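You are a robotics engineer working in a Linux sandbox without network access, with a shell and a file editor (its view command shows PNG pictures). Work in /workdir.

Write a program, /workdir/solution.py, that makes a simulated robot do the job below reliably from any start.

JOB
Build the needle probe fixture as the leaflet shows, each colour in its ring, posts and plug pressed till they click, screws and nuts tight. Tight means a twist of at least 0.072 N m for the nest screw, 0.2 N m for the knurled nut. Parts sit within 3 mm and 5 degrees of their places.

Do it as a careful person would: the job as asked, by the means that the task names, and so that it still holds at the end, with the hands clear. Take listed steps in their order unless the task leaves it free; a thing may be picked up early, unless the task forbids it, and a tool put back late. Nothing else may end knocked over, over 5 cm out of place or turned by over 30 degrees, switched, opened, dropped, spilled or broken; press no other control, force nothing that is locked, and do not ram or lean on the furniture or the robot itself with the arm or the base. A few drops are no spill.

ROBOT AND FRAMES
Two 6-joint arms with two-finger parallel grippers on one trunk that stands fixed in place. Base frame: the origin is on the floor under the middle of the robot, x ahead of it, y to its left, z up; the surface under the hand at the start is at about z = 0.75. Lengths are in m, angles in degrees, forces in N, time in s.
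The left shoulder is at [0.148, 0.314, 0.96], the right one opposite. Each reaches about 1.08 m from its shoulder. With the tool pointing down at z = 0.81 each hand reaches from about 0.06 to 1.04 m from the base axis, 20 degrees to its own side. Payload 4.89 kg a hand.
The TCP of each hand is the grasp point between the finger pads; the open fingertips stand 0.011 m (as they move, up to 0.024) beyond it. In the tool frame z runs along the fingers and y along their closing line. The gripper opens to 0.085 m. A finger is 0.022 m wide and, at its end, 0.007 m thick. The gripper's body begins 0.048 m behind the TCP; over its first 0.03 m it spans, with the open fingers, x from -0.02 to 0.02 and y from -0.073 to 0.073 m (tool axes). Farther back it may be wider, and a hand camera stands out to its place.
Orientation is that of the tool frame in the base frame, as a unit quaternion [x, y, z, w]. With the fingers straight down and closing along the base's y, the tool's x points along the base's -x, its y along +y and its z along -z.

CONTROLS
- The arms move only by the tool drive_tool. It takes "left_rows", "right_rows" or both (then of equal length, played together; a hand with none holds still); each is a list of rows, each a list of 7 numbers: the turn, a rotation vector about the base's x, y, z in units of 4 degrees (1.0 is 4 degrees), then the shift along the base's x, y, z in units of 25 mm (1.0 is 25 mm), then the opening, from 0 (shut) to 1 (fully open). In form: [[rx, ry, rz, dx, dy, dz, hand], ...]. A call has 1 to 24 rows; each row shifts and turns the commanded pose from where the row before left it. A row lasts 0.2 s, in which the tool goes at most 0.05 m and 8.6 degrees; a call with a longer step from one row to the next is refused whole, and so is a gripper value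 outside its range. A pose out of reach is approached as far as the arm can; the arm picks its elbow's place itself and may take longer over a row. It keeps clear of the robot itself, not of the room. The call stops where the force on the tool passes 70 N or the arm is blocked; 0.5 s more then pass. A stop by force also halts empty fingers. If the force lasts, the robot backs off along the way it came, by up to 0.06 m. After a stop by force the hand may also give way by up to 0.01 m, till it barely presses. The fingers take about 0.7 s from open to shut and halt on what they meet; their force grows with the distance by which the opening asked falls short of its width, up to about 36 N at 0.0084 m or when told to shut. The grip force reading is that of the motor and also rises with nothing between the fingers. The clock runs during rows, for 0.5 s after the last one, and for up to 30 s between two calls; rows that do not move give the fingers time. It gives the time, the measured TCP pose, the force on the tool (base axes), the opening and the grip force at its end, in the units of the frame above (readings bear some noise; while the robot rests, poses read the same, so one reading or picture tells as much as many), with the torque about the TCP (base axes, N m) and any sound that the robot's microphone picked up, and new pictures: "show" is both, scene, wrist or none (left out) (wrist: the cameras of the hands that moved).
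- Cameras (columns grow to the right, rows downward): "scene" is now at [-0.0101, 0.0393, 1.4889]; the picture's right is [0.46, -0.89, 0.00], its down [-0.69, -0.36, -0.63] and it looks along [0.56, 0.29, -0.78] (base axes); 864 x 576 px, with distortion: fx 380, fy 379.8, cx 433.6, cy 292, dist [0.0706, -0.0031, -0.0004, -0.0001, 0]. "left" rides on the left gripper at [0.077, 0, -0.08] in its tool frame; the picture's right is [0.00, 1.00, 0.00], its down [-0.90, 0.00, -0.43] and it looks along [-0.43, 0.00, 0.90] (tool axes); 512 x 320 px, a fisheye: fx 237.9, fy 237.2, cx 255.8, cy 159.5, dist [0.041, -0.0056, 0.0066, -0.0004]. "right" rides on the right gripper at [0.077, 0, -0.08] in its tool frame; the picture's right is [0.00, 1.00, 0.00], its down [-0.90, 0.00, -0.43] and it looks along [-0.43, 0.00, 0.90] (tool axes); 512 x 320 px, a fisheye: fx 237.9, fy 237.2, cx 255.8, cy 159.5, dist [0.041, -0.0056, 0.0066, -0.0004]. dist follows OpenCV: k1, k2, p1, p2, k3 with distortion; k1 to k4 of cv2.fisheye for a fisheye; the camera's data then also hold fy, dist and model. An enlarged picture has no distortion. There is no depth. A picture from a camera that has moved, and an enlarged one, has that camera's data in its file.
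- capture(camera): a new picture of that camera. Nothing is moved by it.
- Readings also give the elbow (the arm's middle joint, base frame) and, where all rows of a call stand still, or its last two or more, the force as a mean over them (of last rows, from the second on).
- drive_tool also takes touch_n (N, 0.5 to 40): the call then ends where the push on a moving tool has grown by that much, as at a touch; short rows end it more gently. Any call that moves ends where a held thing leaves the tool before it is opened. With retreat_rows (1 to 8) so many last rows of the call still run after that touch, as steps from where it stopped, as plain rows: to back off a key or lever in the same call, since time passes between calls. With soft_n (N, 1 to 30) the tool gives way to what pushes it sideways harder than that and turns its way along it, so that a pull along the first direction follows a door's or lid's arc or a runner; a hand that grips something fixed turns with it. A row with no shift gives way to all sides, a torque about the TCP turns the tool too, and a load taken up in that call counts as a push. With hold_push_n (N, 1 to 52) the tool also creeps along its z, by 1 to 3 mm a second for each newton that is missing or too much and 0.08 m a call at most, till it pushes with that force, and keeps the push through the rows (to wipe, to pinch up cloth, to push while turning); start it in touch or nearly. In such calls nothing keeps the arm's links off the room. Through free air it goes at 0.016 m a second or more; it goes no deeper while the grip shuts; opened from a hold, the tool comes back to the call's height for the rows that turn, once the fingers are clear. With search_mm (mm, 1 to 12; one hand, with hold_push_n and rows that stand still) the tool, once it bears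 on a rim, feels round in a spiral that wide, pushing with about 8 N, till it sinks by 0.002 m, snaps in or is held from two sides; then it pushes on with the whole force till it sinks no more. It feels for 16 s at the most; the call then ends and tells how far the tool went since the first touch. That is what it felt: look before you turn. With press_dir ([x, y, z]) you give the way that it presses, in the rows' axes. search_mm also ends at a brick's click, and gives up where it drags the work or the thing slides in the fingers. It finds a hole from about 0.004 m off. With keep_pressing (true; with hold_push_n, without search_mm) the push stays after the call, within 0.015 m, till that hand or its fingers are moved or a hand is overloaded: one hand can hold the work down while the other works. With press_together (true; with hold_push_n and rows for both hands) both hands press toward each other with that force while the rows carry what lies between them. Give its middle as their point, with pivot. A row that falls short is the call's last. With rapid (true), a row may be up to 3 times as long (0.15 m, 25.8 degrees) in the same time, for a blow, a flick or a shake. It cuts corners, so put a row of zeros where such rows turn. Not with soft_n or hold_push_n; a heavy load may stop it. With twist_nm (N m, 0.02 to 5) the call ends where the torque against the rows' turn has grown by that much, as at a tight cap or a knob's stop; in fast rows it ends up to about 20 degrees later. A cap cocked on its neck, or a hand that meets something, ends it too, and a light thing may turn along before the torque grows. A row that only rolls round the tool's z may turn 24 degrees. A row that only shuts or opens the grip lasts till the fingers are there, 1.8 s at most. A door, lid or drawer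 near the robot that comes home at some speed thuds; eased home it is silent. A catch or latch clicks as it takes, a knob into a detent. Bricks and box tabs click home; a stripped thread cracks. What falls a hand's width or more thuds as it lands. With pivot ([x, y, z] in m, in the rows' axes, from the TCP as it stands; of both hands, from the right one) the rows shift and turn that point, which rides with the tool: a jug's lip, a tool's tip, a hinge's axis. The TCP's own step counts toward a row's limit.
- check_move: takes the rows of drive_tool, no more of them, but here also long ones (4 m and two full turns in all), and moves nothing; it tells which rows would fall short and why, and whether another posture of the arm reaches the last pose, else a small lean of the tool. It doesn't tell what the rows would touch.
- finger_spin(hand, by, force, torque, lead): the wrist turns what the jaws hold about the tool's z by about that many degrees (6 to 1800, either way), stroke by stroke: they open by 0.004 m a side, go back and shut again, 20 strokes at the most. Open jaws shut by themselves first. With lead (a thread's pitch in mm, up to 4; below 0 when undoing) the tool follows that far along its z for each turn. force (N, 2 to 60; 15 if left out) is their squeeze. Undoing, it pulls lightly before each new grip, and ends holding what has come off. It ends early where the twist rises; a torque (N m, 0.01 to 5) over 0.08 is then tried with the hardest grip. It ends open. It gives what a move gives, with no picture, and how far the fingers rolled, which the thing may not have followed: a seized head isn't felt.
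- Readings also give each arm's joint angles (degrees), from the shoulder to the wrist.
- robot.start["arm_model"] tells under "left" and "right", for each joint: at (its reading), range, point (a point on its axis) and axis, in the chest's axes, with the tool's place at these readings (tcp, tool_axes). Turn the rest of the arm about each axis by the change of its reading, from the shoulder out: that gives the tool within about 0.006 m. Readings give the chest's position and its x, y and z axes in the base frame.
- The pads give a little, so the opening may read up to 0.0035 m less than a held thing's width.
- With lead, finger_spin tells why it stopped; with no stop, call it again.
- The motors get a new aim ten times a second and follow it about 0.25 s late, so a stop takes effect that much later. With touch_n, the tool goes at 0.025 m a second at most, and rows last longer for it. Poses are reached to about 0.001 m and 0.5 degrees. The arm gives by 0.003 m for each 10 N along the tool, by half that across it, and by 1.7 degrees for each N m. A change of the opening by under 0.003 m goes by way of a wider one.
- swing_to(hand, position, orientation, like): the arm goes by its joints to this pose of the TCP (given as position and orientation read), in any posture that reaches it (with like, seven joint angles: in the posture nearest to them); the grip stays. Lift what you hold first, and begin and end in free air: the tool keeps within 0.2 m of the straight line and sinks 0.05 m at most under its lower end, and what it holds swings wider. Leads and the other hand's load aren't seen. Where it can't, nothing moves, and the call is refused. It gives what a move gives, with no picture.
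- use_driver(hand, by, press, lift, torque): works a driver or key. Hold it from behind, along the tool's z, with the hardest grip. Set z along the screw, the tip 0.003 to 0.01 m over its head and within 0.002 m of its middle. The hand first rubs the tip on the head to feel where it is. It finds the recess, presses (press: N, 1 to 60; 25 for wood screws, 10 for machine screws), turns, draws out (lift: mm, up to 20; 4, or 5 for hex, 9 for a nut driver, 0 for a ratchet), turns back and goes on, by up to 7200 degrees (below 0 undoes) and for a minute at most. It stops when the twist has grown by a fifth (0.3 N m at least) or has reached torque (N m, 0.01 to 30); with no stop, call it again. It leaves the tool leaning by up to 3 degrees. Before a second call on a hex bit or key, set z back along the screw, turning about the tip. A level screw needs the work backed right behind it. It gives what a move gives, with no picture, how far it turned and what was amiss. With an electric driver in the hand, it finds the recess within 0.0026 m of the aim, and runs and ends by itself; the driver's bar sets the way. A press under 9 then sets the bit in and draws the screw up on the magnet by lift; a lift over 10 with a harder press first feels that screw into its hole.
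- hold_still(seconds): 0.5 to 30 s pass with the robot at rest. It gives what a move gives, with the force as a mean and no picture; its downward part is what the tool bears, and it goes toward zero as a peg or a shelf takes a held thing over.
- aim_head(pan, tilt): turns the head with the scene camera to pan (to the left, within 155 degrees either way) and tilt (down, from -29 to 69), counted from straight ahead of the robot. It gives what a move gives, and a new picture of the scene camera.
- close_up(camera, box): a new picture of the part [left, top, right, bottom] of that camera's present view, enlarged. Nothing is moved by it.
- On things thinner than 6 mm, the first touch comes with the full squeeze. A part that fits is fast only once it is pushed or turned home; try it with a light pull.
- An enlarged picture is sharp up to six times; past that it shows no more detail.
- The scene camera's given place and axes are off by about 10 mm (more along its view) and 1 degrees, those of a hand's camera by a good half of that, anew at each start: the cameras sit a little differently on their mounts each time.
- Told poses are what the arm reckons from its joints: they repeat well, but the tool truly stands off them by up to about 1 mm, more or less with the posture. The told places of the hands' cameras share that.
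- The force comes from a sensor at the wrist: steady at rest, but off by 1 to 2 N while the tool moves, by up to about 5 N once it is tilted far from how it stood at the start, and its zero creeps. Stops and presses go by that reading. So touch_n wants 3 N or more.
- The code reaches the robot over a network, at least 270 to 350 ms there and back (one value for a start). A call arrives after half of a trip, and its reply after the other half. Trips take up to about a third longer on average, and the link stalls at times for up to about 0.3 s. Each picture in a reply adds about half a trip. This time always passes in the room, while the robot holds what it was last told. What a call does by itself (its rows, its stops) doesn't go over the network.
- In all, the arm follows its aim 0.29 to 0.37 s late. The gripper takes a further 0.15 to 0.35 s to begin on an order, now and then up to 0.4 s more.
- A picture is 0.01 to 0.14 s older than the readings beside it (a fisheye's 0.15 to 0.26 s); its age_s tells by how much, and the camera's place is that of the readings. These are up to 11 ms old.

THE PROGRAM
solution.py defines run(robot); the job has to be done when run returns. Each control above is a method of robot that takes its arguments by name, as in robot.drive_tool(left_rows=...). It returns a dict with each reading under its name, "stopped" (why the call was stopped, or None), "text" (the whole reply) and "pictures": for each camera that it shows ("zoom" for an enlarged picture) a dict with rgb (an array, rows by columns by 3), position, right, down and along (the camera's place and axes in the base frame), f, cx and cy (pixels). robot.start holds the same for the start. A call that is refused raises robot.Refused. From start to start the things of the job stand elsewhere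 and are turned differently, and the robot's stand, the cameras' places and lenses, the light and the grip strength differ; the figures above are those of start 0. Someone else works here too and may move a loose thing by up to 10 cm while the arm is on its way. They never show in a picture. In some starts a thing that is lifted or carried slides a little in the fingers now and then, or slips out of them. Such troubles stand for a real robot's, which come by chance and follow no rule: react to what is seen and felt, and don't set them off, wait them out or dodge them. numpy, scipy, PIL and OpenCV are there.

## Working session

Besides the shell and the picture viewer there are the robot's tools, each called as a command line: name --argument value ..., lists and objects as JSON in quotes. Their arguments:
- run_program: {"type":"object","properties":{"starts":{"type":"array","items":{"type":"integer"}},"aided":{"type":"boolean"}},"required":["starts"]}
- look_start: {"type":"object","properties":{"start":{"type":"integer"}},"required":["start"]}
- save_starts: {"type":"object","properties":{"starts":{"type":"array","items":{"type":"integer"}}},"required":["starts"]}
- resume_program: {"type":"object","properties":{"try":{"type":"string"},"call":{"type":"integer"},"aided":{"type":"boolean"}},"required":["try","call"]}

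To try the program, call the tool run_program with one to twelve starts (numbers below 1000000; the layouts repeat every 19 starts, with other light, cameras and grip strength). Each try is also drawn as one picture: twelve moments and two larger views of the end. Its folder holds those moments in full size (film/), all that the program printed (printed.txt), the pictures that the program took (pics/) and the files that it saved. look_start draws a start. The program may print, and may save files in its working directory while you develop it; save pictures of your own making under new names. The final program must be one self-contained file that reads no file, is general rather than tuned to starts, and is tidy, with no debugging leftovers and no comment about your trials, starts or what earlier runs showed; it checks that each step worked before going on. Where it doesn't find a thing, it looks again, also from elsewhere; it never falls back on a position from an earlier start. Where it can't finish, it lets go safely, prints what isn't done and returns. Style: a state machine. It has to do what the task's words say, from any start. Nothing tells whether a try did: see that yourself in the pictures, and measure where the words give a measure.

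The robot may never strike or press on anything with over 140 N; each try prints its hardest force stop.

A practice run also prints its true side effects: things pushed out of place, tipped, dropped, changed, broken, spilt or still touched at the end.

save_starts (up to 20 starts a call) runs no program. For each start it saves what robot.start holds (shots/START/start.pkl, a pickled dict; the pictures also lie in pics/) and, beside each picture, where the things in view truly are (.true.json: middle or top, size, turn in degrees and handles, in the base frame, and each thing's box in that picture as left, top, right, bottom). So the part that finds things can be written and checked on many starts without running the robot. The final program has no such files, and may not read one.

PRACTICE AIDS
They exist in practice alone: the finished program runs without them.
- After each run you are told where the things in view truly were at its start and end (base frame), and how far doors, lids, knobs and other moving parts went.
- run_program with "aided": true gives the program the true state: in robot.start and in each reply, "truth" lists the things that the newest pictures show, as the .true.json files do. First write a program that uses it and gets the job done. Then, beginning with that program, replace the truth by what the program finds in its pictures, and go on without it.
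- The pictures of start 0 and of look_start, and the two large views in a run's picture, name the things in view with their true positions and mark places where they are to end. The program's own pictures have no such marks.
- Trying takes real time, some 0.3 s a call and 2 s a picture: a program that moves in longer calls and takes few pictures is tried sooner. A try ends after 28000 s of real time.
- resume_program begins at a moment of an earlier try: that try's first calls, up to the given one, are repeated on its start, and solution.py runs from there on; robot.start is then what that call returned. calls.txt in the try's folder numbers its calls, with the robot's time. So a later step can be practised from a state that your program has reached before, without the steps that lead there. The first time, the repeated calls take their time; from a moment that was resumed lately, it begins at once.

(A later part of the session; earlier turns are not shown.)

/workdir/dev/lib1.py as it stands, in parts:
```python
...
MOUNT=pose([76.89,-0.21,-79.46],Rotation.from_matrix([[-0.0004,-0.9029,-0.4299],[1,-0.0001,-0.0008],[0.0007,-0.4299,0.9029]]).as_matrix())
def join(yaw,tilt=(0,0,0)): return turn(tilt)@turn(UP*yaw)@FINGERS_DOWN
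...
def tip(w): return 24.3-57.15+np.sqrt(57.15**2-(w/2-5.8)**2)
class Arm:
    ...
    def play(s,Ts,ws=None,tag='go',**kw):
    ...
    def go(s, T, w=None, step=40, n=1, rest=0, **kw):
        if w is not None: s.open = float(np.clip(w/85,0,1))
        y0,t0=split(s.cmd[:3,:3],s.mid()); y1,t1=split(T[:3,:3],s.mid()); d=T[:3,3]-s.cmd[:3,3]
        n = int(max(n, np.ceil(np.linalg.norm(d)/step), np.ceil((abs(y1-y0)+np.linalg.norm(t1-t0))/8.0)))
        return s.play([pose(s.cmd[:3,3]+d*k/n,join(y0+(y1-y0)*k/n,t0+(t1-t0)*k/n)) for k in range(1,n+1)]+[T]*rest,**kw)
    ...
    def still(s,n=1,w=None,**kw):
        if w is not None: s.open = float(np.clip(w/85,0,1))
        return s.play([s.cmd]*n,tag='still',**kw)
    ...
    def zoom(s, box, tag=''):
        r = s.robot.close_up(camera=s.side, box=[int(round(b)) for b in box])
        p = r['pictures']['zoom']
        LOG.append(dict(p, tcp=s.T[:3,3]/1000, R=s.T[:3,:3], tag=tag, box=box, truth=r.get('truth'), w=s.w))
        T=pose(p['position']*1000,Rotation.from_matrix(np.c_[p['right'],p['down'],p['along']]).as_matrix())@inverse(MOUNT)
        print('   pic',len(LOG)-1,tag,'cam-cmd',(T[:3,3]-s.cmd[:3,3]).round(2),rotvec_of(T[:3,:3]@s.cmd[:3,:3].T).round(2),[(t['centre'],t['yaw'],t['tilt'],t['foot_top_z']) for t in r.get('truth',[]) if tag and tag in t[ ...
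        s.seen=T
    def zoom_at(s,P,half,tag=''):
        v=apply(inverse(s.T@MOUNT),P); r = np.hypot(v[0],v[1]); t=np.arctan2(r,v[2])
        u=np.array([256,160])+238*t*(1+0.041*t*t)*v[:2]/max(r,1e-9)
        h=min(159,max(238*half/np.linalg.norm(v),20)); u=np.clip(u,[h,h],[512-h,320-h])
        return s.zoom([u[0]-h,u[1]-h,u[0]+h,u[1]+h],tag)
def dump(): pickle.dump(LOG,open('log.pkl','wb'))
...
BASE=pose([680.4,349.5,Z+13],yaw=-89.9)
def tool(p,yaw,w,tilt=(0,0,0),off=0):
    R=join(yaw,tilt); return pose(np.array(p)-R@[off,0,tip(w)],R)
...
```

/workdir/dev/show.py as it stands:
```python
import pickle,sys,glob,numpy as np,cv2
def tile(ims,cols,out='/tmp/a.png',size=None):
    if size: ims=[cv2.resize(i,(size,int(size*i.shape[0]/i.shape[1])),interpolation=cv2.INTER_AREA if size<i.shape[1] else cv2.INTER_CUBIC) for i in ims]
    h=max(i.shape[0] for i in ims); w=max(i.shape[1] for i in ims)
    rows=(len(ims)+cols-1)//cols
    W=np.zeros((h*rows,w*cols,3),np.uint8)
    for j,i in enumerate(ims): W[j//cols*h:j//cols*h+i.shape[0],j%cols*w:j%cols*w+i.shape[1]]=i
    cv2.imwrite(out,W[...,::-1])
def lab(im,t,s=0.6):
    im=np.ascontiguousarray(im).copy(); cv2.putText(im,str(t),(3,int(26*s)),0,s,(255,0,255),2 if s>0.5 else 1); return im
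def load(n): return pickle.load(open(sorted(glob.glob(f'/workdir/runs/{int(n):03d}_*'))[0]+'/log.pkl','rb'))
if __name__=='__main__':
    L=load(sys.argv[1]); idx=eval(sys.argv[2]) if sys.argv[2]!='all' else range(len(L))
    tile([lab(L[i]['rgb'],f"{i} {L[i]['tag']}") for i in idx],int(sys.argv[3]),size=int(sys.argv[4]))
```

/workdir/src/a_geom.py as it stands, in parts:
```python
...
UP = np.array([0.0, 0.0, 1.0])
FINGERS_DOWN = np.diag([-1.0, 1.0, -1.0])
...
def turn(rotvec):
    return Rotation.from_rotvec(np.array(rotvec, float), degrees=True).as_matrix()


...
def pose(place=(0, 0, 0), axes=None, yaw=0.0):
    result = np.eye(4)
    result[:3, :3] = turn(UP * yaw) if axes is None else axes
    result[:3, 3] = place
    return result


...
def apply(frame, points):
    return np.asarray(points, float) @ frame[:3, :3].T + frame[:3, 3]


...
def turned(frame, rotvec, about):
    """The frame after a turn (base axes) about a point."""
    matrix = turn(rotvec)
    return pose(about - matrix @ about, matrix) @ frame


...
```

run_program --starts '[0]' --aided true

```text
start 0: the program ran to its end; ended at 95 s after 57 calls; force stops 0; side effects: nj screw1 is still touched; picture: runs/005_start0/film.png
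truly, at the start (base frame, m): board nest middle [0.638, 0.542, 0.756], turned -82.0 degrees; target board middle [0.82, 0.54, 0.758], turned -95.0 degrees; probe bridge middle [0.45, 0.455, 0.756], turned 24.0 degrees; red needle probe middle [0.587, 0.154, 0.783], turned -81.0 degrees; yellow needle probe middle [0.551, 0.112, 0.783], turned -81.0 degrees; green needle probe middle [0.598, 0.083, 0.783], turned -81.0 degrees; white needle probe middle [0.54, 0.183, 0.783], turned -81.0 degrees; black needle probe middle [0.557, 0.077, 0.783], turned -81.0 degrees; green needle probe middle [0.581, 0.19, 0.783], turned -81.0 degrees; red needle probe middle [0.546, 0.148, 0.783], turned -81.0 degrees; yellow needle probe middle [0.593, 0.119, 0.783], turned -81.0 degrees; spacer sleeve middle [0.569, 0.269, 0.765], turned 104.0 degrees; spacer sleeve middle [0.457, 0.565, 0.765], turned 163.0 degrees; knurled nut middle [0.489, 0.28, 0.757], turned 3.0 degrees; knurled nut middle [0.783, 0.001, 0.757], turned 26.0 degrees; red binding post middle [0.728, 0.03, 0.765], turned 149.0 degrees
truly, at the end (base frame, m): board nest middle [0.68, 0.35, 0.769], turned -90.0 degrees; target board middle [0.82, 0.54, 0.758], turned -95.0 degrees; probe bridge middle [0.45, 0.455, 0.756], turned 24.0 degrees; red needle probe middle [0.587, 0.154, 0.783], turned -81.0 degrees; yellow needle probe middle [0.551, 0.112, 0.783], turned -81.0 degrees; green needle probe middle [0.598, 0.083, 0.783], turned -81.0 degrees; white needle probe middle [0.54, 0.183, 0.783], turned -81.0 degrees; black needle probe middle [0.557, 0.077, 0.783], turned -81.0 degrees; green needle probe middle [0.581, 0.19, 0.783], turned -81.0 degrees; red needle probe middle [0.546, 0.148, 0.783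], turned -81.0 degrees; yellow needle probe middle [0.593, 0.119, 0.783], turned -81.0 degrees; spacer sleeve middle [0.569, 0.269, 0.765], turned 104.0 degrees; spacer sleeve middle [0.457, 0.565, 0.765], turned 163.0 degrees; nest screw middle [0.68, 0.294, 0.77], turned 72.0 degrees; knurled nut middle [0.489, 0.28, 0.757], turned 3.0 degrees; knurled nut middle [0.783, 0.001, 0.757], turned 26.0 degrees
0.3 783.8] e[0.  0.8 1.1] w58.0 g35.2 F[ 0.3 -1.   2.7] M[ 0.27  0.02 -0.03]  
59.4 still [680.2 350.3 783.8] e[-0.2  0.8  1.1] w72.4 g0.0 F[-0.4 -0.8  0.5] M[ 0.13 -0.06 -0.01]  
61.1 go [680.6 350.6 899.2] e[ 0.2  1.1 -0.8] w72.4 g0.1 F[ 0.  -0.3 -0.2] M[ 0.05  0.   -0.03]  
   pic 8 board nest cam-cmd [ 0.98  0.45 -0.5 ] [ 0.1   0.27 -0.29] [([0.68, 0.35, 0.769], -90.0, 0, [0.763, 0.776])]
64.4 go [669.2  53.6 899.4] e[ 0.5 -0.1 -0.6] w19.6 g0.0 F[ 0.3 -0.2 -0.8] M[-0.01  0.03  0.  ]  
   pic 9 screw cam-cmd [ 0.96  0.01 -0.53] [-0.07  0.24 -0.15] [([0.668, 0.056, 0.758], 69.0, 0, [0.75, 0.766])]
66.7 go [669.2  54.  801.9] e[ 0.5  0.3 -0.4] w19.6 g0.0 F[ 0.5 -0.6 -0.1] M[0.08 0.06 0.  ]  
68.3 go [669.   54.1 786.8] e[ 0.3  0.4 -0.5] w19.6 g0.0 F[ 0.3 -0.7 -0.2] M[0.09 0.02 0.02]  
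   pic 10 screw cam-cmd [ 0.87  0.41 -0.5 ] [-0.07  0.25 -0.13] [([0.668, 0.056, 0.758], 69.0, 0, [0.75, 0.766])]
70.7 still [669.   54.1 787. ] e[ 0.3  0.4 -0.3] w8.8 g9.9 F[ 0.3 -0.7  0.1] M[0.08 0.03 0.01]  
72.4 still [669.   54.1 787. ] e[ 0.3  0.4 -0.3] w8.8 g9.8 F[ 0.3 -0.8  0.3] M[0.11 0.04 0.01]  
   pic 11 screw cam-cmd [ 0.88  0.41 -0.3 ] [-0.07  0.24 -0.13] [([0.669, 0.056, 0.758], 71.0, 2, [0.75, 0.766])]
74.7 go [669.2  53.9 899.1] e[ 0.5  0.2 -0.9] w8.8 g9.2 F[ 0.1 -0.7 -0.7] M[ 0.07  0.02 -0.02]  
   pic 12 screw cam-cmd [ 0.56  0.49 -0.51] [-0.09  0.25 -0.14] [([0.669, 0.056, 0.87], 71.0, 2, [0.862, 0.879])]
77.7 go [681.1 291.9 899.9] e[ 0.6  0.3 -0.1] w8.8 g9.1 F[-0.1 -0.5 -0.6] M[ 0.07 -0.01  0.01]  
80.4 go [681.3 291.6 809.9] e[ 0.8  0.  -0.4] w8.8 g9.5 F[ 0.2 -0.9 -0.4] M[0.1  0.01 0.01]  
   pic 13 screw cam-cmd [ 1.34  0.03 -0.11] [-0.06  0.24 -0.14] [([0.681, 0.293, 0.781], 71.0, 2, [0.773, 0.789])]
82.8 go [681.3 292.  807.4] e[0.8 0.4 0.1] w8.8 g9.7 F[-0.4 -0.3  1.2] M[0.12 0.   0.02]  
84.7 go [681.4 291.9 804.2] e[ 0.9  0.3 -0.1] w8.8 g9.4 F[ 0.4 -0.5 -0.1] M[0.06 0.03 0.01]  
86.6 go [681.2 291.9 802.2] e[ 0.7  0.3 -0.1] w8.8 g10.0 F[ 0.5 -0.7 -0.3] M[ 0.08  0.08 -0.01]  
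88.4 go [681.2 291.9 801.1] e[ 0.7  0.3 -0.2] w8.8 g9.4 F[ 0.6 -0.9 -0.3] M[0.12 0.07 0.  ]  
90.4 go [681.  292.2 800.5] e[0.5 0.6 0.2] w8.8 g9.7 F[-0.7 -0.5 -0.1] M[ 0.12  0.1  -0.01]  
92.2 go [680.8 292.  799.4] e[0.3 0.4 0.1] w8.8 g10.0 F[-1.1 -0.4  1. ] M[0.09 0.1  0.01]  
94.1 go [680.7 292.  799.4] e[0.2 0.4 1.1] w8.8 g9.7 F[-0.1 -0.9  2.7] M[0.11 0.09 0.  ]  
   pic 14 screw cam-cmd [0.65 0.42 1.1 ] [-0.07  0.23 -0.14] [([0.68, 0.294, 0.77], 72.0, 0, [0.762, 0.778])]
```

```bash
cd /workdir; d=$(ls -d runs/* | tail -1); head -n 50 $d/printed.txt; tail -n 2 $d/calls.txt; python3 dev/show.py 5 "[6,7,8,10,11,12,13,14]" 4 400
```

```text
3.4 go [ 449.  -449.7 1080.7] e[-1.   0.3  0.7] w85.2 g0.1 F[-0.6  0.9 -0.1] M[-0.14 -0.07  0.  ]  
5.9 go [570.  379.9 900.5] e[ 0.  -0.1  0.5] w0.0 g21.1 F[-0.6 -0.3 -0.2] M[ 0.02 -0.1  -0.01]  
   pic 0  cam-cmd [-0.06 -0.29  0.19] [ 0.09 -0.04  0.06] []
9.0 go [570.1 380.5 778. ] e[ 0.1  0.5 -0.3] w0.0 g21.1 F[-0.4 -0.3  0.4] M[ 0.04 -0.07 -0.01]  
   pic 1  cam-cmd [ 0.15  0.49 -0.31] [ 0.09 -0.04  0.04] []
11.5 go [569.8 380.3 774.8] e[-0.2  0.3 -0.5] w0.0 g21.0 F[-0.3 -0.7  0.3] M[ 0.09 -0.05  0.  ]  
13.4 go [569.9 380.4 774.1] e[-0.1  0.4 -0.2] w0.0 g20.9 F[-0.3 -0.7  0.3] M[ 0.08 -0.03 -0.01]  
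15.3 go [569.9 380.4 774. ] e[-0.1  0.4  0.7] w0.0 g21.5 F[-0.9 -0.5  2.3] M[ 0.05 -0.05 -0.01]  
17.2 go [569.9 380.4 774. ] e[-0.1  0.4  1.7] w0.0 g20.7 F[-1.7 -0.7  5.1] M[ 0.08 -0.04  0.  ]  
19.0 go [569.9 380.4 774. ] e[-0.1  0.4  2.7] w0.0 g20.9 F[-2.2 -0.7  7.7] M[ 0.08 -0.03  0.02]  
20.9 go [569.9 380.4 774. ] e[-0.1  0.4  3.7] w0.0 g21.8 F[-2.9 -1.  10.2] M[ 0.1   0.   -0.01]  
   pic 2  cam-cmd [0.07 0.41 3.81] [ 0.1  -0.06  0.05] []
22.8 go [570.1 380.4 777.9] e[ 0.1  0.4 -0.4] w0.0 g20.7 F[-0.1 -0.5 -0.3] M[ 0.07 -0.02 -0.03]  
25.2 go [570.  380.5 774. ] e[0.  0.5 7.7] w0.0 g21.0 F[-0.1 -0.2  0.3] M[ 0.03 -0.05 -0.01] STOP:stopped in row 8 (left hand): the force on the tool changed by as much as was asked; the commanded pose now lies on the row's line, as far along as the tool got ["stopped in row 8 (left hand): the force on the tool changed by as much as was asked; the commanded pose now lies on the row's line, as far along as the tool got"]
   pic 3  cam-cmd [ 0.15 -0.03  0.1 ] [-0.04 -0.04 -0.07] []
27.1 go [569.8 380.4 783.8] e[-0.4 -0.1 -0.3] w0.0 g21.3 F[-0.9 -0.1 -0.2] M[ 0.02 -0.13 -0.03]  
   pic 4  cam-cmd [-0.4 -0.5 -0.1] [ 0. -0. -0.] []
29.3 go [570.3 380.6 900.1] e[0.3 0.6 0.1] w0.0 g21.4 F[ 0.  -0.5 -0.5] M[ 0.07  0.01 -0.02]  
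32.6 go [639.4 542.  899.9] e[ 0.5  0.4 -0.1] w75.6 g0.0 F[-0.1 -0.7 -0.5] M[ 0.12 -0.05 -0.01]  
34.9 go [639.6 542.3 770.4] e[ 0.7  0.7 -0.3] w75.6 g0.1 F[ 0.  -0.7  0.2] M[ 0.11 -0.01 -0.01]  
   pic 5 board nest cam-cmd [ 0.88  0.2  -0.17] [ 0.12  0.37 -0.06] [([0.638, 0.542, 0.756], -82.0, 0, [0.75, 0.763])]
37.9 still [639.6 542.2 770.6] e[ 0.7  0.6 -0.1] w58.0 g35.5 F[-0.1 -0.5  0.2] M[ 0.14 -0.01  0.  ]  
39.6 still [639.6 542.2 770.6] e[ 0.7  0.6 -0.1] w58.0 g35.5 F[-0.2 -0.3 -0.2] M[ 0.05 -0.06  0.  ]  
42.0 go [639.7 542.  899.7] e[ 0.8  0.4 -0.3] w58.0 g35.1 F[-0.3 -0.3 -0.9] M[ 0.05 -0.04 -0.02]  
   pic 6 board nest cam-cmd [ 1.23  0.12 -0.11] [ 0.06  0.35 -0.05] [([0.639, 0.542, 0.886], -82.0, 0, [0.879, 0.892])]
44.7 go [680.7 350.5 899.4] e[ 0.3  1.  -0.6] w58.0 g35.1 F[-0.3 -0.9 -0.8] M[ 0.12 -0.05 -0.01]  
47.4 go [680.2 350.5 791.7] e[-0.2  1.  -1. ] w58.0 g35.9 F[-0.2 -0.5 -0.7] M[ 0.08 -0.05 -0.02]  
   pic 7 board nest cam-cmd [ 0.37  0.69 -0.92] [-0.01  0.16 -0.26] [([0.68, 0.351, 0.778], -90.0, 0, [0.771, 0.785])]
49.8 go [680.3 350.5 789.5] e[-0.1  1.  -0.2] w58.0 g35.7 F[-0.3 -0.5 -0.5] M[ 0.08 -0.05 -0.01]  
51.7 go [680.3 350.3 786.4] e[-0.1  0.8 -0.3] w58.0 g36.0 F[-0.2 -1.5 -0.8] M[ 0.05 -0.04  0.01]  
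53.6 go [680.4 350.3 784.2] e[ 0.   0.8 -0.5] w58.0 g35.3 F[-0.2 -0.5 -0.5] M[ 0.02 -0.04 -0.01]  
55.5 go [680.4 350.3 783.8] e[0.  0.8 0.1] w58.0 g35.4 F[ 0.  -0.9  1.6] M[ 0.16  0.01 -0.03]  
57.4 go [680.4 350.3 783.8] e[0.  0.8 1.1] w58.0 g35.2 F[ 0.3 -1.   2.7] M[ 0.27  0.02 -0.03]  
59.4 still [680.2 350.3 783.8] e[-0.2  0.8  1.1] w72.4 g0.0 F[-0.4 -0.8  0.5] M[ 0.13 -0.06 -0.01]  
61.1 go [680.6 350.6 899.2] e[ 0.2  1.1 -0.8] w72.4 g0.1 F[ 0.  -0.3 -0.2] M[ 0.05  0.   -0.03]  
   pic 8 board nest cam-cmd [ 0.98  0.45 -0.5 ] [ 0.1   0.27 -0.29] [([0.68, 0.35, 0.769], -90.0, 0, [0.763, 0.776])]
64.4 go [669.2  53.6 899.4] e[ 0.5 -0.1 -0.6] w19.6 g0.0 F[ 0.3 -0.2 -0.8] M[-0.01  0.03  0.  ]  
   pic 9 screw cam-cmd [ 0.96  0.01 -0.53] [-0.07  0.24 -0.15] [([0.668, 0.056, 0.758], 69.0, 0, [0.75, 0.766])]
66.7 go [669.2  54.  801.9] e[ 0.5  0.3 -0.4] w19.6 g0.0 F[ 0.5 -0.6 -0.1] M[0.08 0.06 0.  ]  
68.3 go [669.   54.1 786.8] e[ 0.3  0.4 -0.5] w19.6 g0.0 F[ 0.3 -0.7 -0.2] M[0.09 0.02 0.02]  
   pic 10 screw cam-cmd [ 0.87  0.41 -0.5 ] [-0.07  0.25 -0.13] [([0.668, 0.056, 0.758], 69.0, 0, [0.75, 0.766])]
70.7 still [669.   54.1 787. ] e[ 0.3  0.4 -0.3] w8.8 g9.9 F[ 0.3 -0.7  0.1] M[0.08 0.03 0.01]  
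72.4 still [669.   54.1 787. ] e[ 0.3  0.4 -0.3] w8.8 g9.8 F[ 0.3 -0.8  0.3] M[0.11 0.04 0.01]  
   pic 11 screw cam-cmd [ 0.88  0.41 -0.3 ] [-0.07  0.24 -0.13] [([0.669, 0.056, 0.758], 71.0, 2, [0.75, 0.766])]
74.7 go [669.2  53.9 899.1] e[ 0.5  0.2 -0.9] w8.8 g9.2 F[ 0.1 -0.7 -0.7] M[ 0.07  0.02 -0.02]  
   pic 12 screw cam-cmd [ 0.56  0.49 -0.51] [-0.09  0.25 -0.14] [([0.669, 0.056, 0.87], 71.0, 2, [0.862, 0.879])]
77.7 go [681.1 291.9 899.9] e[ 0.6  0.3 -0.1] w8.8 g9.1 F[-0.1 -0.5 -0.6] M[ 0.07 -0.01  0.01]  
80.4 go [681.3 291.6 809.9] e[ 0.8  0.  -0.4] w8.8 g9.5 F[ 0.2 -0.9 -0.4] M[0.1  0.01 0.01]  
   pic 13 screw cam-cmd [ 1.34  0.03 -0.11] [-0.06  0.24 -0.14] [([0.681, 0.293, 0.781], 71.0, 2, [0.773, 0.789])]
82.8 go [681.3 292.  807.4] e[0.8 0.4 0.1] w8.8 g9.7 F[-0.4 -0.3  1.2] M[0.12 0.   0.02]  
56 94.1 s drive_tool
57 94.6 s close_up
```

View /tmp/a.png

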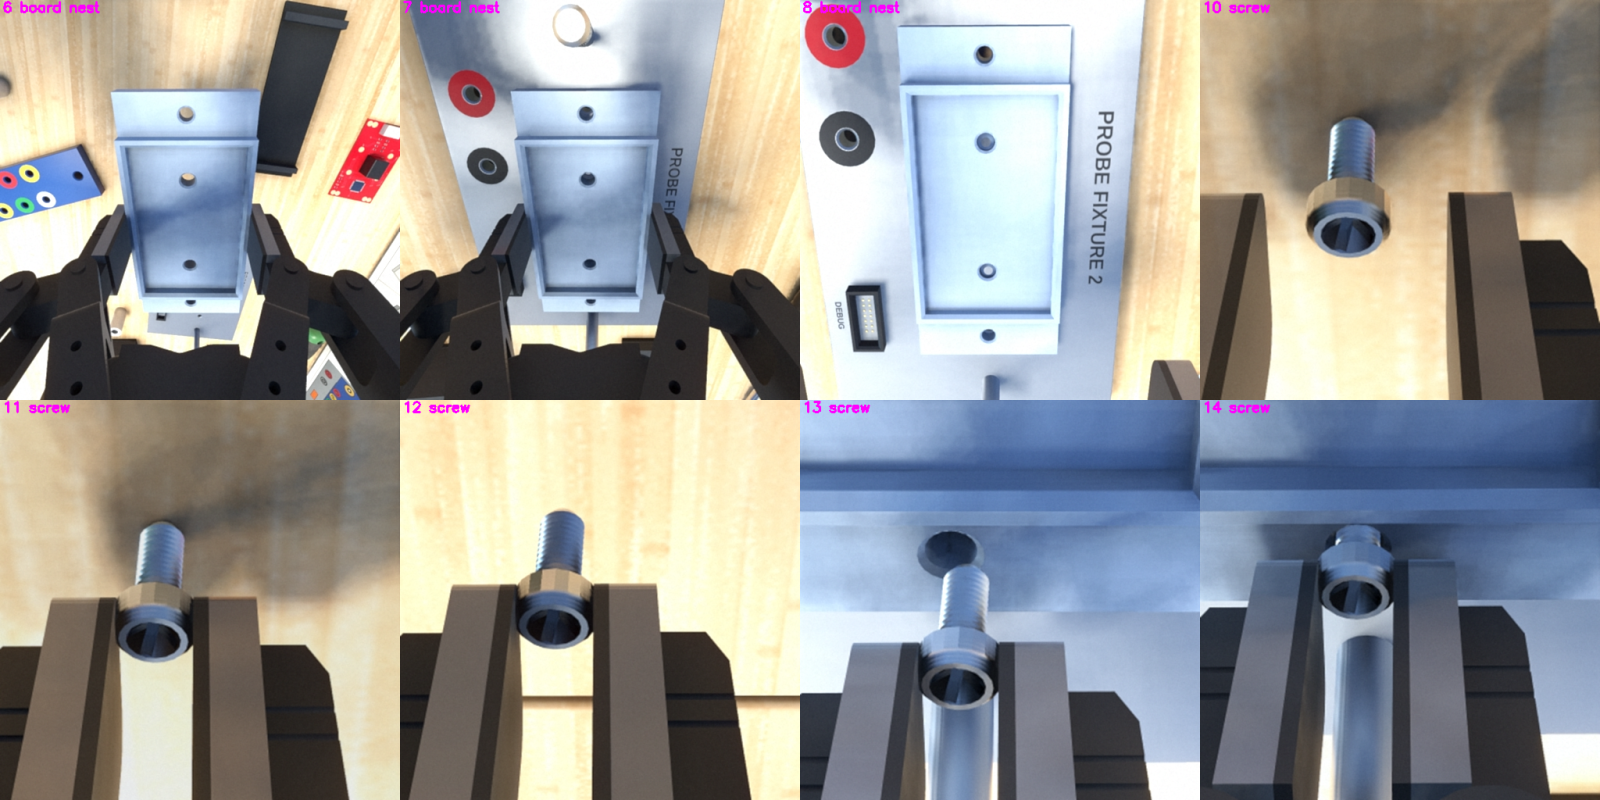

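```bash
cd /workdir; cat > dev/t1.py <<'EOF'
def run(robot):
    L=Arm(robot,'left'); L.open=6/85
    H=apply(BASE,[56,0,0]); tl=turn(UP*-90)@[0,-15,0]
    L.still(w=12.5)
    L.zoom_at(H+UP*12,20,'screw'); L.cmd=L.seen
    z=12.0; a=0
    for k in range(40):
        T0=tool(H+UP*z,-90,9,tl,8.5)
        back=np.linspace(a,22,7)[1:]; fw=np.linspace(22,-22,7)[1:]
        Ts=[L.cmd]+[turned(T0,UP*b,H) for b in back]; Ts.append(Ts[-1]); ws=[12.5]*7+[4.5]
        z=max(8.8,z-0.8*44/360)
        Ts+=[turned(T0,UP*b,H) for b in fw]; ws+=[4.5]*6; a=-22
        r=L.play(Ts,ws)
        if k%6==5 or k==0 or abs(L.M[2])>0.07: L.zoom_at(H+UP*12,20,'screw')
        if r['stopped'] or abs(L.M[2])>0.09: break
    dump()
EOF
cat src/a_geom.py dev/lib1.py dev/t1.py > solution.py
```

```text
(no output)
```

resume_program --try "005_start0" --call 57 --aided true

```text
start 0: the program ran to its end; ended at 309 s after 49 calls; force stops 0; side effects: nj nest is still touched; nj screw1 is still touched; picture: runs/006_start0/film.png
truly, at the start (base frame, m): board nest middle [0.638, 0.542, 0.756], turned -82.0 degrees; target board middle [0.82, 0.54, 0.758], turned -95.0 degrees; probe bridge middle [0.45, 0.455, 0.756], turned 24.0 degrees; red needle probe middle [0.587, 0.154, 0.783], turned -81.0 degrees; yellow needle probe middle [0.551, 0.112, 0.783], turned -81.0 degrees; green needle probe middle [0.598, 0.083, 0.783], turned -81.0 degrees; white needle probe middle [0.54, 0.183, 0.783], turned -81.0 degrees; black needle probe middle [0.557, 0.077, 0.783], turned -81.0 degrees; green needle probe middle [0.581, 0.19, 0.783], turned -81.0 degrees; red needle probe middle [0.546, 0.148, 0.783], turned -81.0 degrees; yellow needle probe middle [0.593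, 0.119, 0.783], turned -81.0 degrees; spacer sleeve middle [0.569, 0.269, 0.765], turned 104.0 degrees; spacer sleeve middle [0.457, 0.565, 0.765], turned 163.0 degrees; knurled nut middle [0.489, 0.28, 0.757], turned 3.0 degrees; knurled nut middle [0.783, 0.001, 0.757], turned 26.0 degrees; red binding post middle [0.728, 0.03, 0.765], turned 149.0 degrees
truly, at the end (base frame, m): board nest middle [0.68, 0.35, 0.769], turned -90.0 degrees; target board middle [0.82, 0.54, 0.758], turned -95.0 degrees; probe bridge middle [0.45, 0.455, 0.756], turned 24.0 degrees; red needle probe middle [0.587, 0.154, 0.783], turned -81.0 degrees; yellow needle probe middle [0.551, 0.112, 0.783], turned -81.0 degrees; green needle probe middle [0.598, 0.083, 0.783], turned -81.0 degrees; white needle probe middle [0.54, 0.183, 0.783], turned -81.0 degrees; black needle probe middle [0.557, 0.077, 0.783], turned -81.0 degrees; green needle probe middle [0.581, 0.19, 0.783], turned -81.0 degrees; red needle probe middle [0.546, 0.148, 0.783], turned -81.0 degrees; yellow needle probe middle [0.593, 0.119, 0.783], turned -81.0 degrees; spacer sleeve middle [0.569, 0.269, 0.765], turned 104.0 degrees; spacer sleeve middle [0.457, 0.565, 0.765], turned 163.0 degrees; nest screw middle [0.679, 0.294, 0.767], turned 57.0 degrees; knurled nut middle [0.489, 0.28, 0.757], turned 3.0 degrees; knurled nut middle [0.783, 0.001, 0.757], turned 26.0 degrees
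0.768], 12.0, 0, [0.76, 0.776])]
194.3 go [678.8 291.7 797.5] e[-1.  -0.  -0.7] w8.8 g13.3 F[-3.  -0.5 -0.4] M[ 0.09  0.1  -0.01]  
199.6 go [678.8 291.6 797.7] e[-1.  -0.1 -0.4] w8.8 g13.5 F[-3.4 -2.  -0.4] M[0.07 0.1  0.  ]  
205.3 go [678.9 291.8 797.6] e[-0.9  0.1 -0.4] w8.8 g13.1 F[-2.4 -1.2 -0.1] M[ 0.18  0.1  -0.01]  
210.6 go [678.9 291.6 797.4] e[-0.9 -0.1 -0.5] w8.8 g13.4 F[-2.  -0.8 -0.2] M[ 0.07 -0.01  0.01]  
215.9 go [678.9 291.4 797.4] e[-0.9 -0.3 -0.4] w8.8 g14.7 F[-2.8 -0.2 -0.2] M[ 0.14  0.11 -0.02]  
221.0 go [679.  291.8 797.4] e[-0.8  0.1 -0.3] w8.8 g13.4 F[-2.  -0.7 -0.2] M[0.14 0.04 0.  ]  
   pic 5 screw cam-cmd [-0.3  -0.22  0.12] [0.   0.13 0.16] [([0.68, 0.294, 0.768], 107.0, 0, [0.76, 0.776])]
226.9 go [678.8 291.7 797.4] e[-1.  -0.  -0.2] w8.8 g16.0 F[-1.6 -0.8 -0.2] M[0.13 0.1  0.  ]  
232.0 go [679.  291.7 797.4] e[-0.8 -0.  -0.1] w8.8 g26.7 F[-2.6 -0.4 -0.4] M[0.04 0.07 0.03]  
237.3 go [678.9 291.9 797.4] e[-0.9  0.2 -0. ] w8.8 g25.8 F[-2.5  0.9  2.8] M[0.16 0.08 0.  ]  
242.8 go [678.8 291.3 797.4] e[-1.  -0.4  0.1] w8.8 g13.5 F[-3.3 -2.4  2.9] M[0.11 0.1  0.  ]  
247.7 go [678.9 291.6 797.4] e[-0.9 -0.1  0.2] w8.8 g16.1 F[-3.  -0.2  2.8] M[0.13 0.08 0.  ]  
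253.4 go [678.8 291.5 797.4] e[-1.  -0.2  0.3] w8.8 g18.4 F[-3.6 -2.   3.2] M[0.13 0.08 0.  ]  
   pic 6 screw cam-cmd [-0.42 -0.4   0.57] [-0.13  0.23  0.08] [([0.679, 0.294, 0.767], -147.0, 0, [0.759, 0.775])]
259.6 go [678.9 291.6 797.4] e[-0.9 -0.1  0.4] w8.8 g26.2 F[-3.2 -0.7  2.5] M[ 0.14 -0.02  0.02]  
265.0 go [678.7 291.6 797.4] e[-1.1 -0.1  0.5] w8.8 g15.3 F[-3.1 -1.3  2.8] M[0.18 0.14 0.01]  
270.5 go [678.6 291.4 797.4] e[-1.2 -0.3  0.6] w8.8 g20.8 F[-4.1 -2.   3.1] M[0.06 0.11 0.01]  
275.8 go [678.8 292.  797.3] e[-1.   0.3  0.5] w8.8 g15.1 F[-3.1  0.   2.2] M[ 0.22 -0.01  0.03]  
281.3 go [678.9 292.2 797.4] e[-0.9  0.5  0.6] w8.8 g13.3 F[-2.7  0.   2.4] M[0.16 0.07 0.04]  
286.6 go [678.8 292.  797.4] e[-1.   0.3  0.6] w8.8 g13.0 F[-2.5  0.   2.9] M[0.16 0.12 0.  ]  
   pic 7 screw cam-cmd [-0.42 -0.05  1.11] [0.02 0.08 0.24] [([0.679, 0.294, 0.767], 58.0, 0, [0.759, 0.775])]
292.6 go [678.8 292.  797.3] e[-1.   0.3  0.5] w8.8 g14.6 F[-2.7 -0.1  2.1] M[0.12 0.1  0.03]  
298.1 go [678.8 291.9 797.4] e[-1.   0.2  0.6] w8.8 g13.4 F[-2.2 -0.2  1.8] M[0.18 0.1  0.02]  
303.6 go [678.8 291.9 797.4] e[-1.   0.2  0.6] w8.8 g14.0 F[-2.2  0.3  2.6] M[0.1  0.05 0.06]  
308.8 go [678.8 292.2 797.3] e[-1.   0.5  0.5] w8.8 g13.0 F[-3.2  0.5  3. ] M[0.22 0.03 0.02]
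```

```bash
cd /workdir; d=$(ls -d runs/* | tail -1); grep pic $d/printed.txt | head -5;  head -n 8 $d/printed.txt | grep go; python3 dev/show.py 6 "[0,1,4,7]" 4 400
```

```text
   pic 0 screw cam-cmd [ 0.37  0.01 -0.86] [-0.1  -0.1  -0.09] [([0.68, 0.294, 0.77], 72.0, 0, [0.762, 0.778])]
   pic 1 screw cam-cmd [ 0.35 -0.42 -0.43] [ 0.11 -0.24 -0.31] [([0.68, 0.294, 0.77], 30.0, 0, [0.762, 0.778])]
   pic 2 screw cam-cmd [ 0.29 -0.26 -0.41] [-0.12  0.19  0.19] [([0.68, 0.294, 0.77], -179.0, 0, [0.762, 0.778])]
   pic 3 screw cam-cmd [-0.38 -0.28 -0.42] [ 0.03 -0.08 -0.04] [([0.68, 0.294, 0.769], -84.0, 0, [0.761, 0.777])]
   pic 4 screw cam-cmd [-0.38 -0.9  -0.23] [-0.12  0.23 -0.23] [([0.68, 0.294, 0.768], 12.0, 0, [0.76, 0.776])]
101.9 go [679.8 291.9 799.3] e[ 0.   0.2 -0.7] w8.8 g12.3 F[ 0.7  2.  -0.2] M[ 0.15  0.   -0.01]  
107.5 go [679.8 292.1 799.5] e[ 0.   0.4 -0.4] w8.8 g14.4 F[ 0.6  1.7 -0.1] M[ 0.18  0.02 -0.01]  
112.6 go [679.6 291.8 799.3] e[-0.2  0.1 -0.5] w8.8 g14.0 F[-1.1  0.  -0.3] M[0.12 0.03 0.01]  
117.7 go [679.7 291.8 799. ] e[-0.1  0.1 -0.7] w8.8 g13.3 F[-0.4  0.4 -0.5] M[ 0.16  0.04 -0.01]  
122.8 go [679.7 292.1 798.9] e[-0.1  0.4 -0.7] w8.8 g13.9 F[ 0.3  1.7 -0.1] M[ 0.19 -0.02  0.  ]  
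```

View /tmp/a.png

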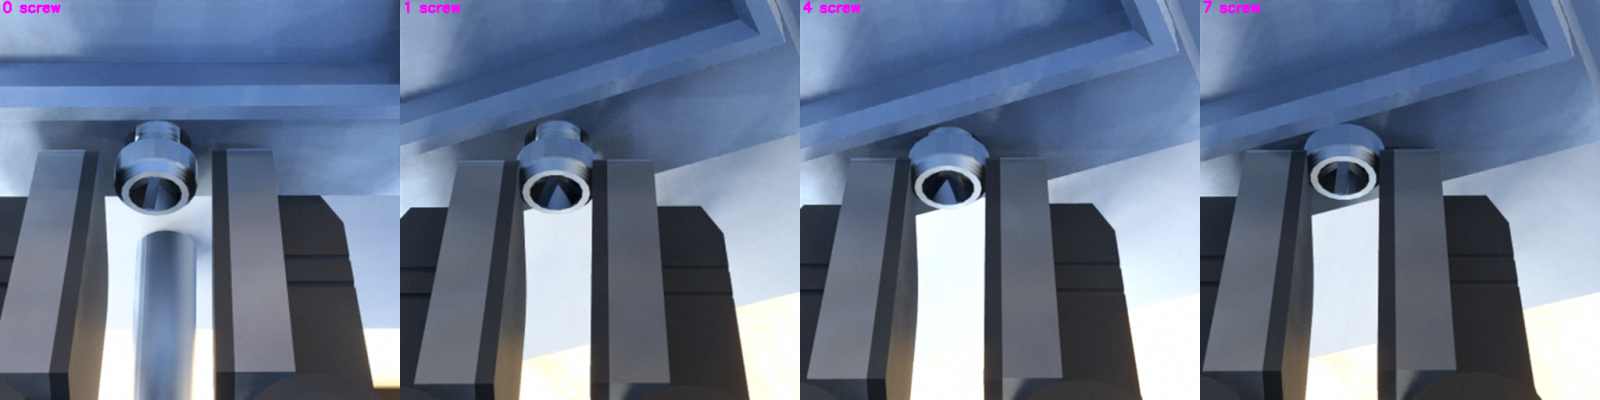

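```bash
cd /workdir
cat > dev/t1.py <<'EOF'
def run(robot):
    t0=time.time()
    L,Rr=Arm(robot,'left'),Arm(robot,'right')
    L.say=Rr.say=lambda tag:None
    Rr.go(pose([450,-450,1080],FINGERS_DOWN),step=48)
    R=join(0,(0,-15,0))
    for x,y in ((290,720),(290,385),(290,50),(590,50),(590,385),(590,720)):
        T=pose(np.array([x,y,1130])-R@MOUNT[:3,3],R)
        r=L.go(T,step=48)
        if r['stopped'] or 'reach' in r['text']: print(r['text'][-300:])
        L.zoom([256-100,15,256+100,195],'')
    dump(); print('real',t0%10000,time.time()-t0)
EOF
cat src/a_geom.py dev/lib1.py dev/t1.py | grep -v "print('   pic'" > solution.py
```

```text
(no output)
```

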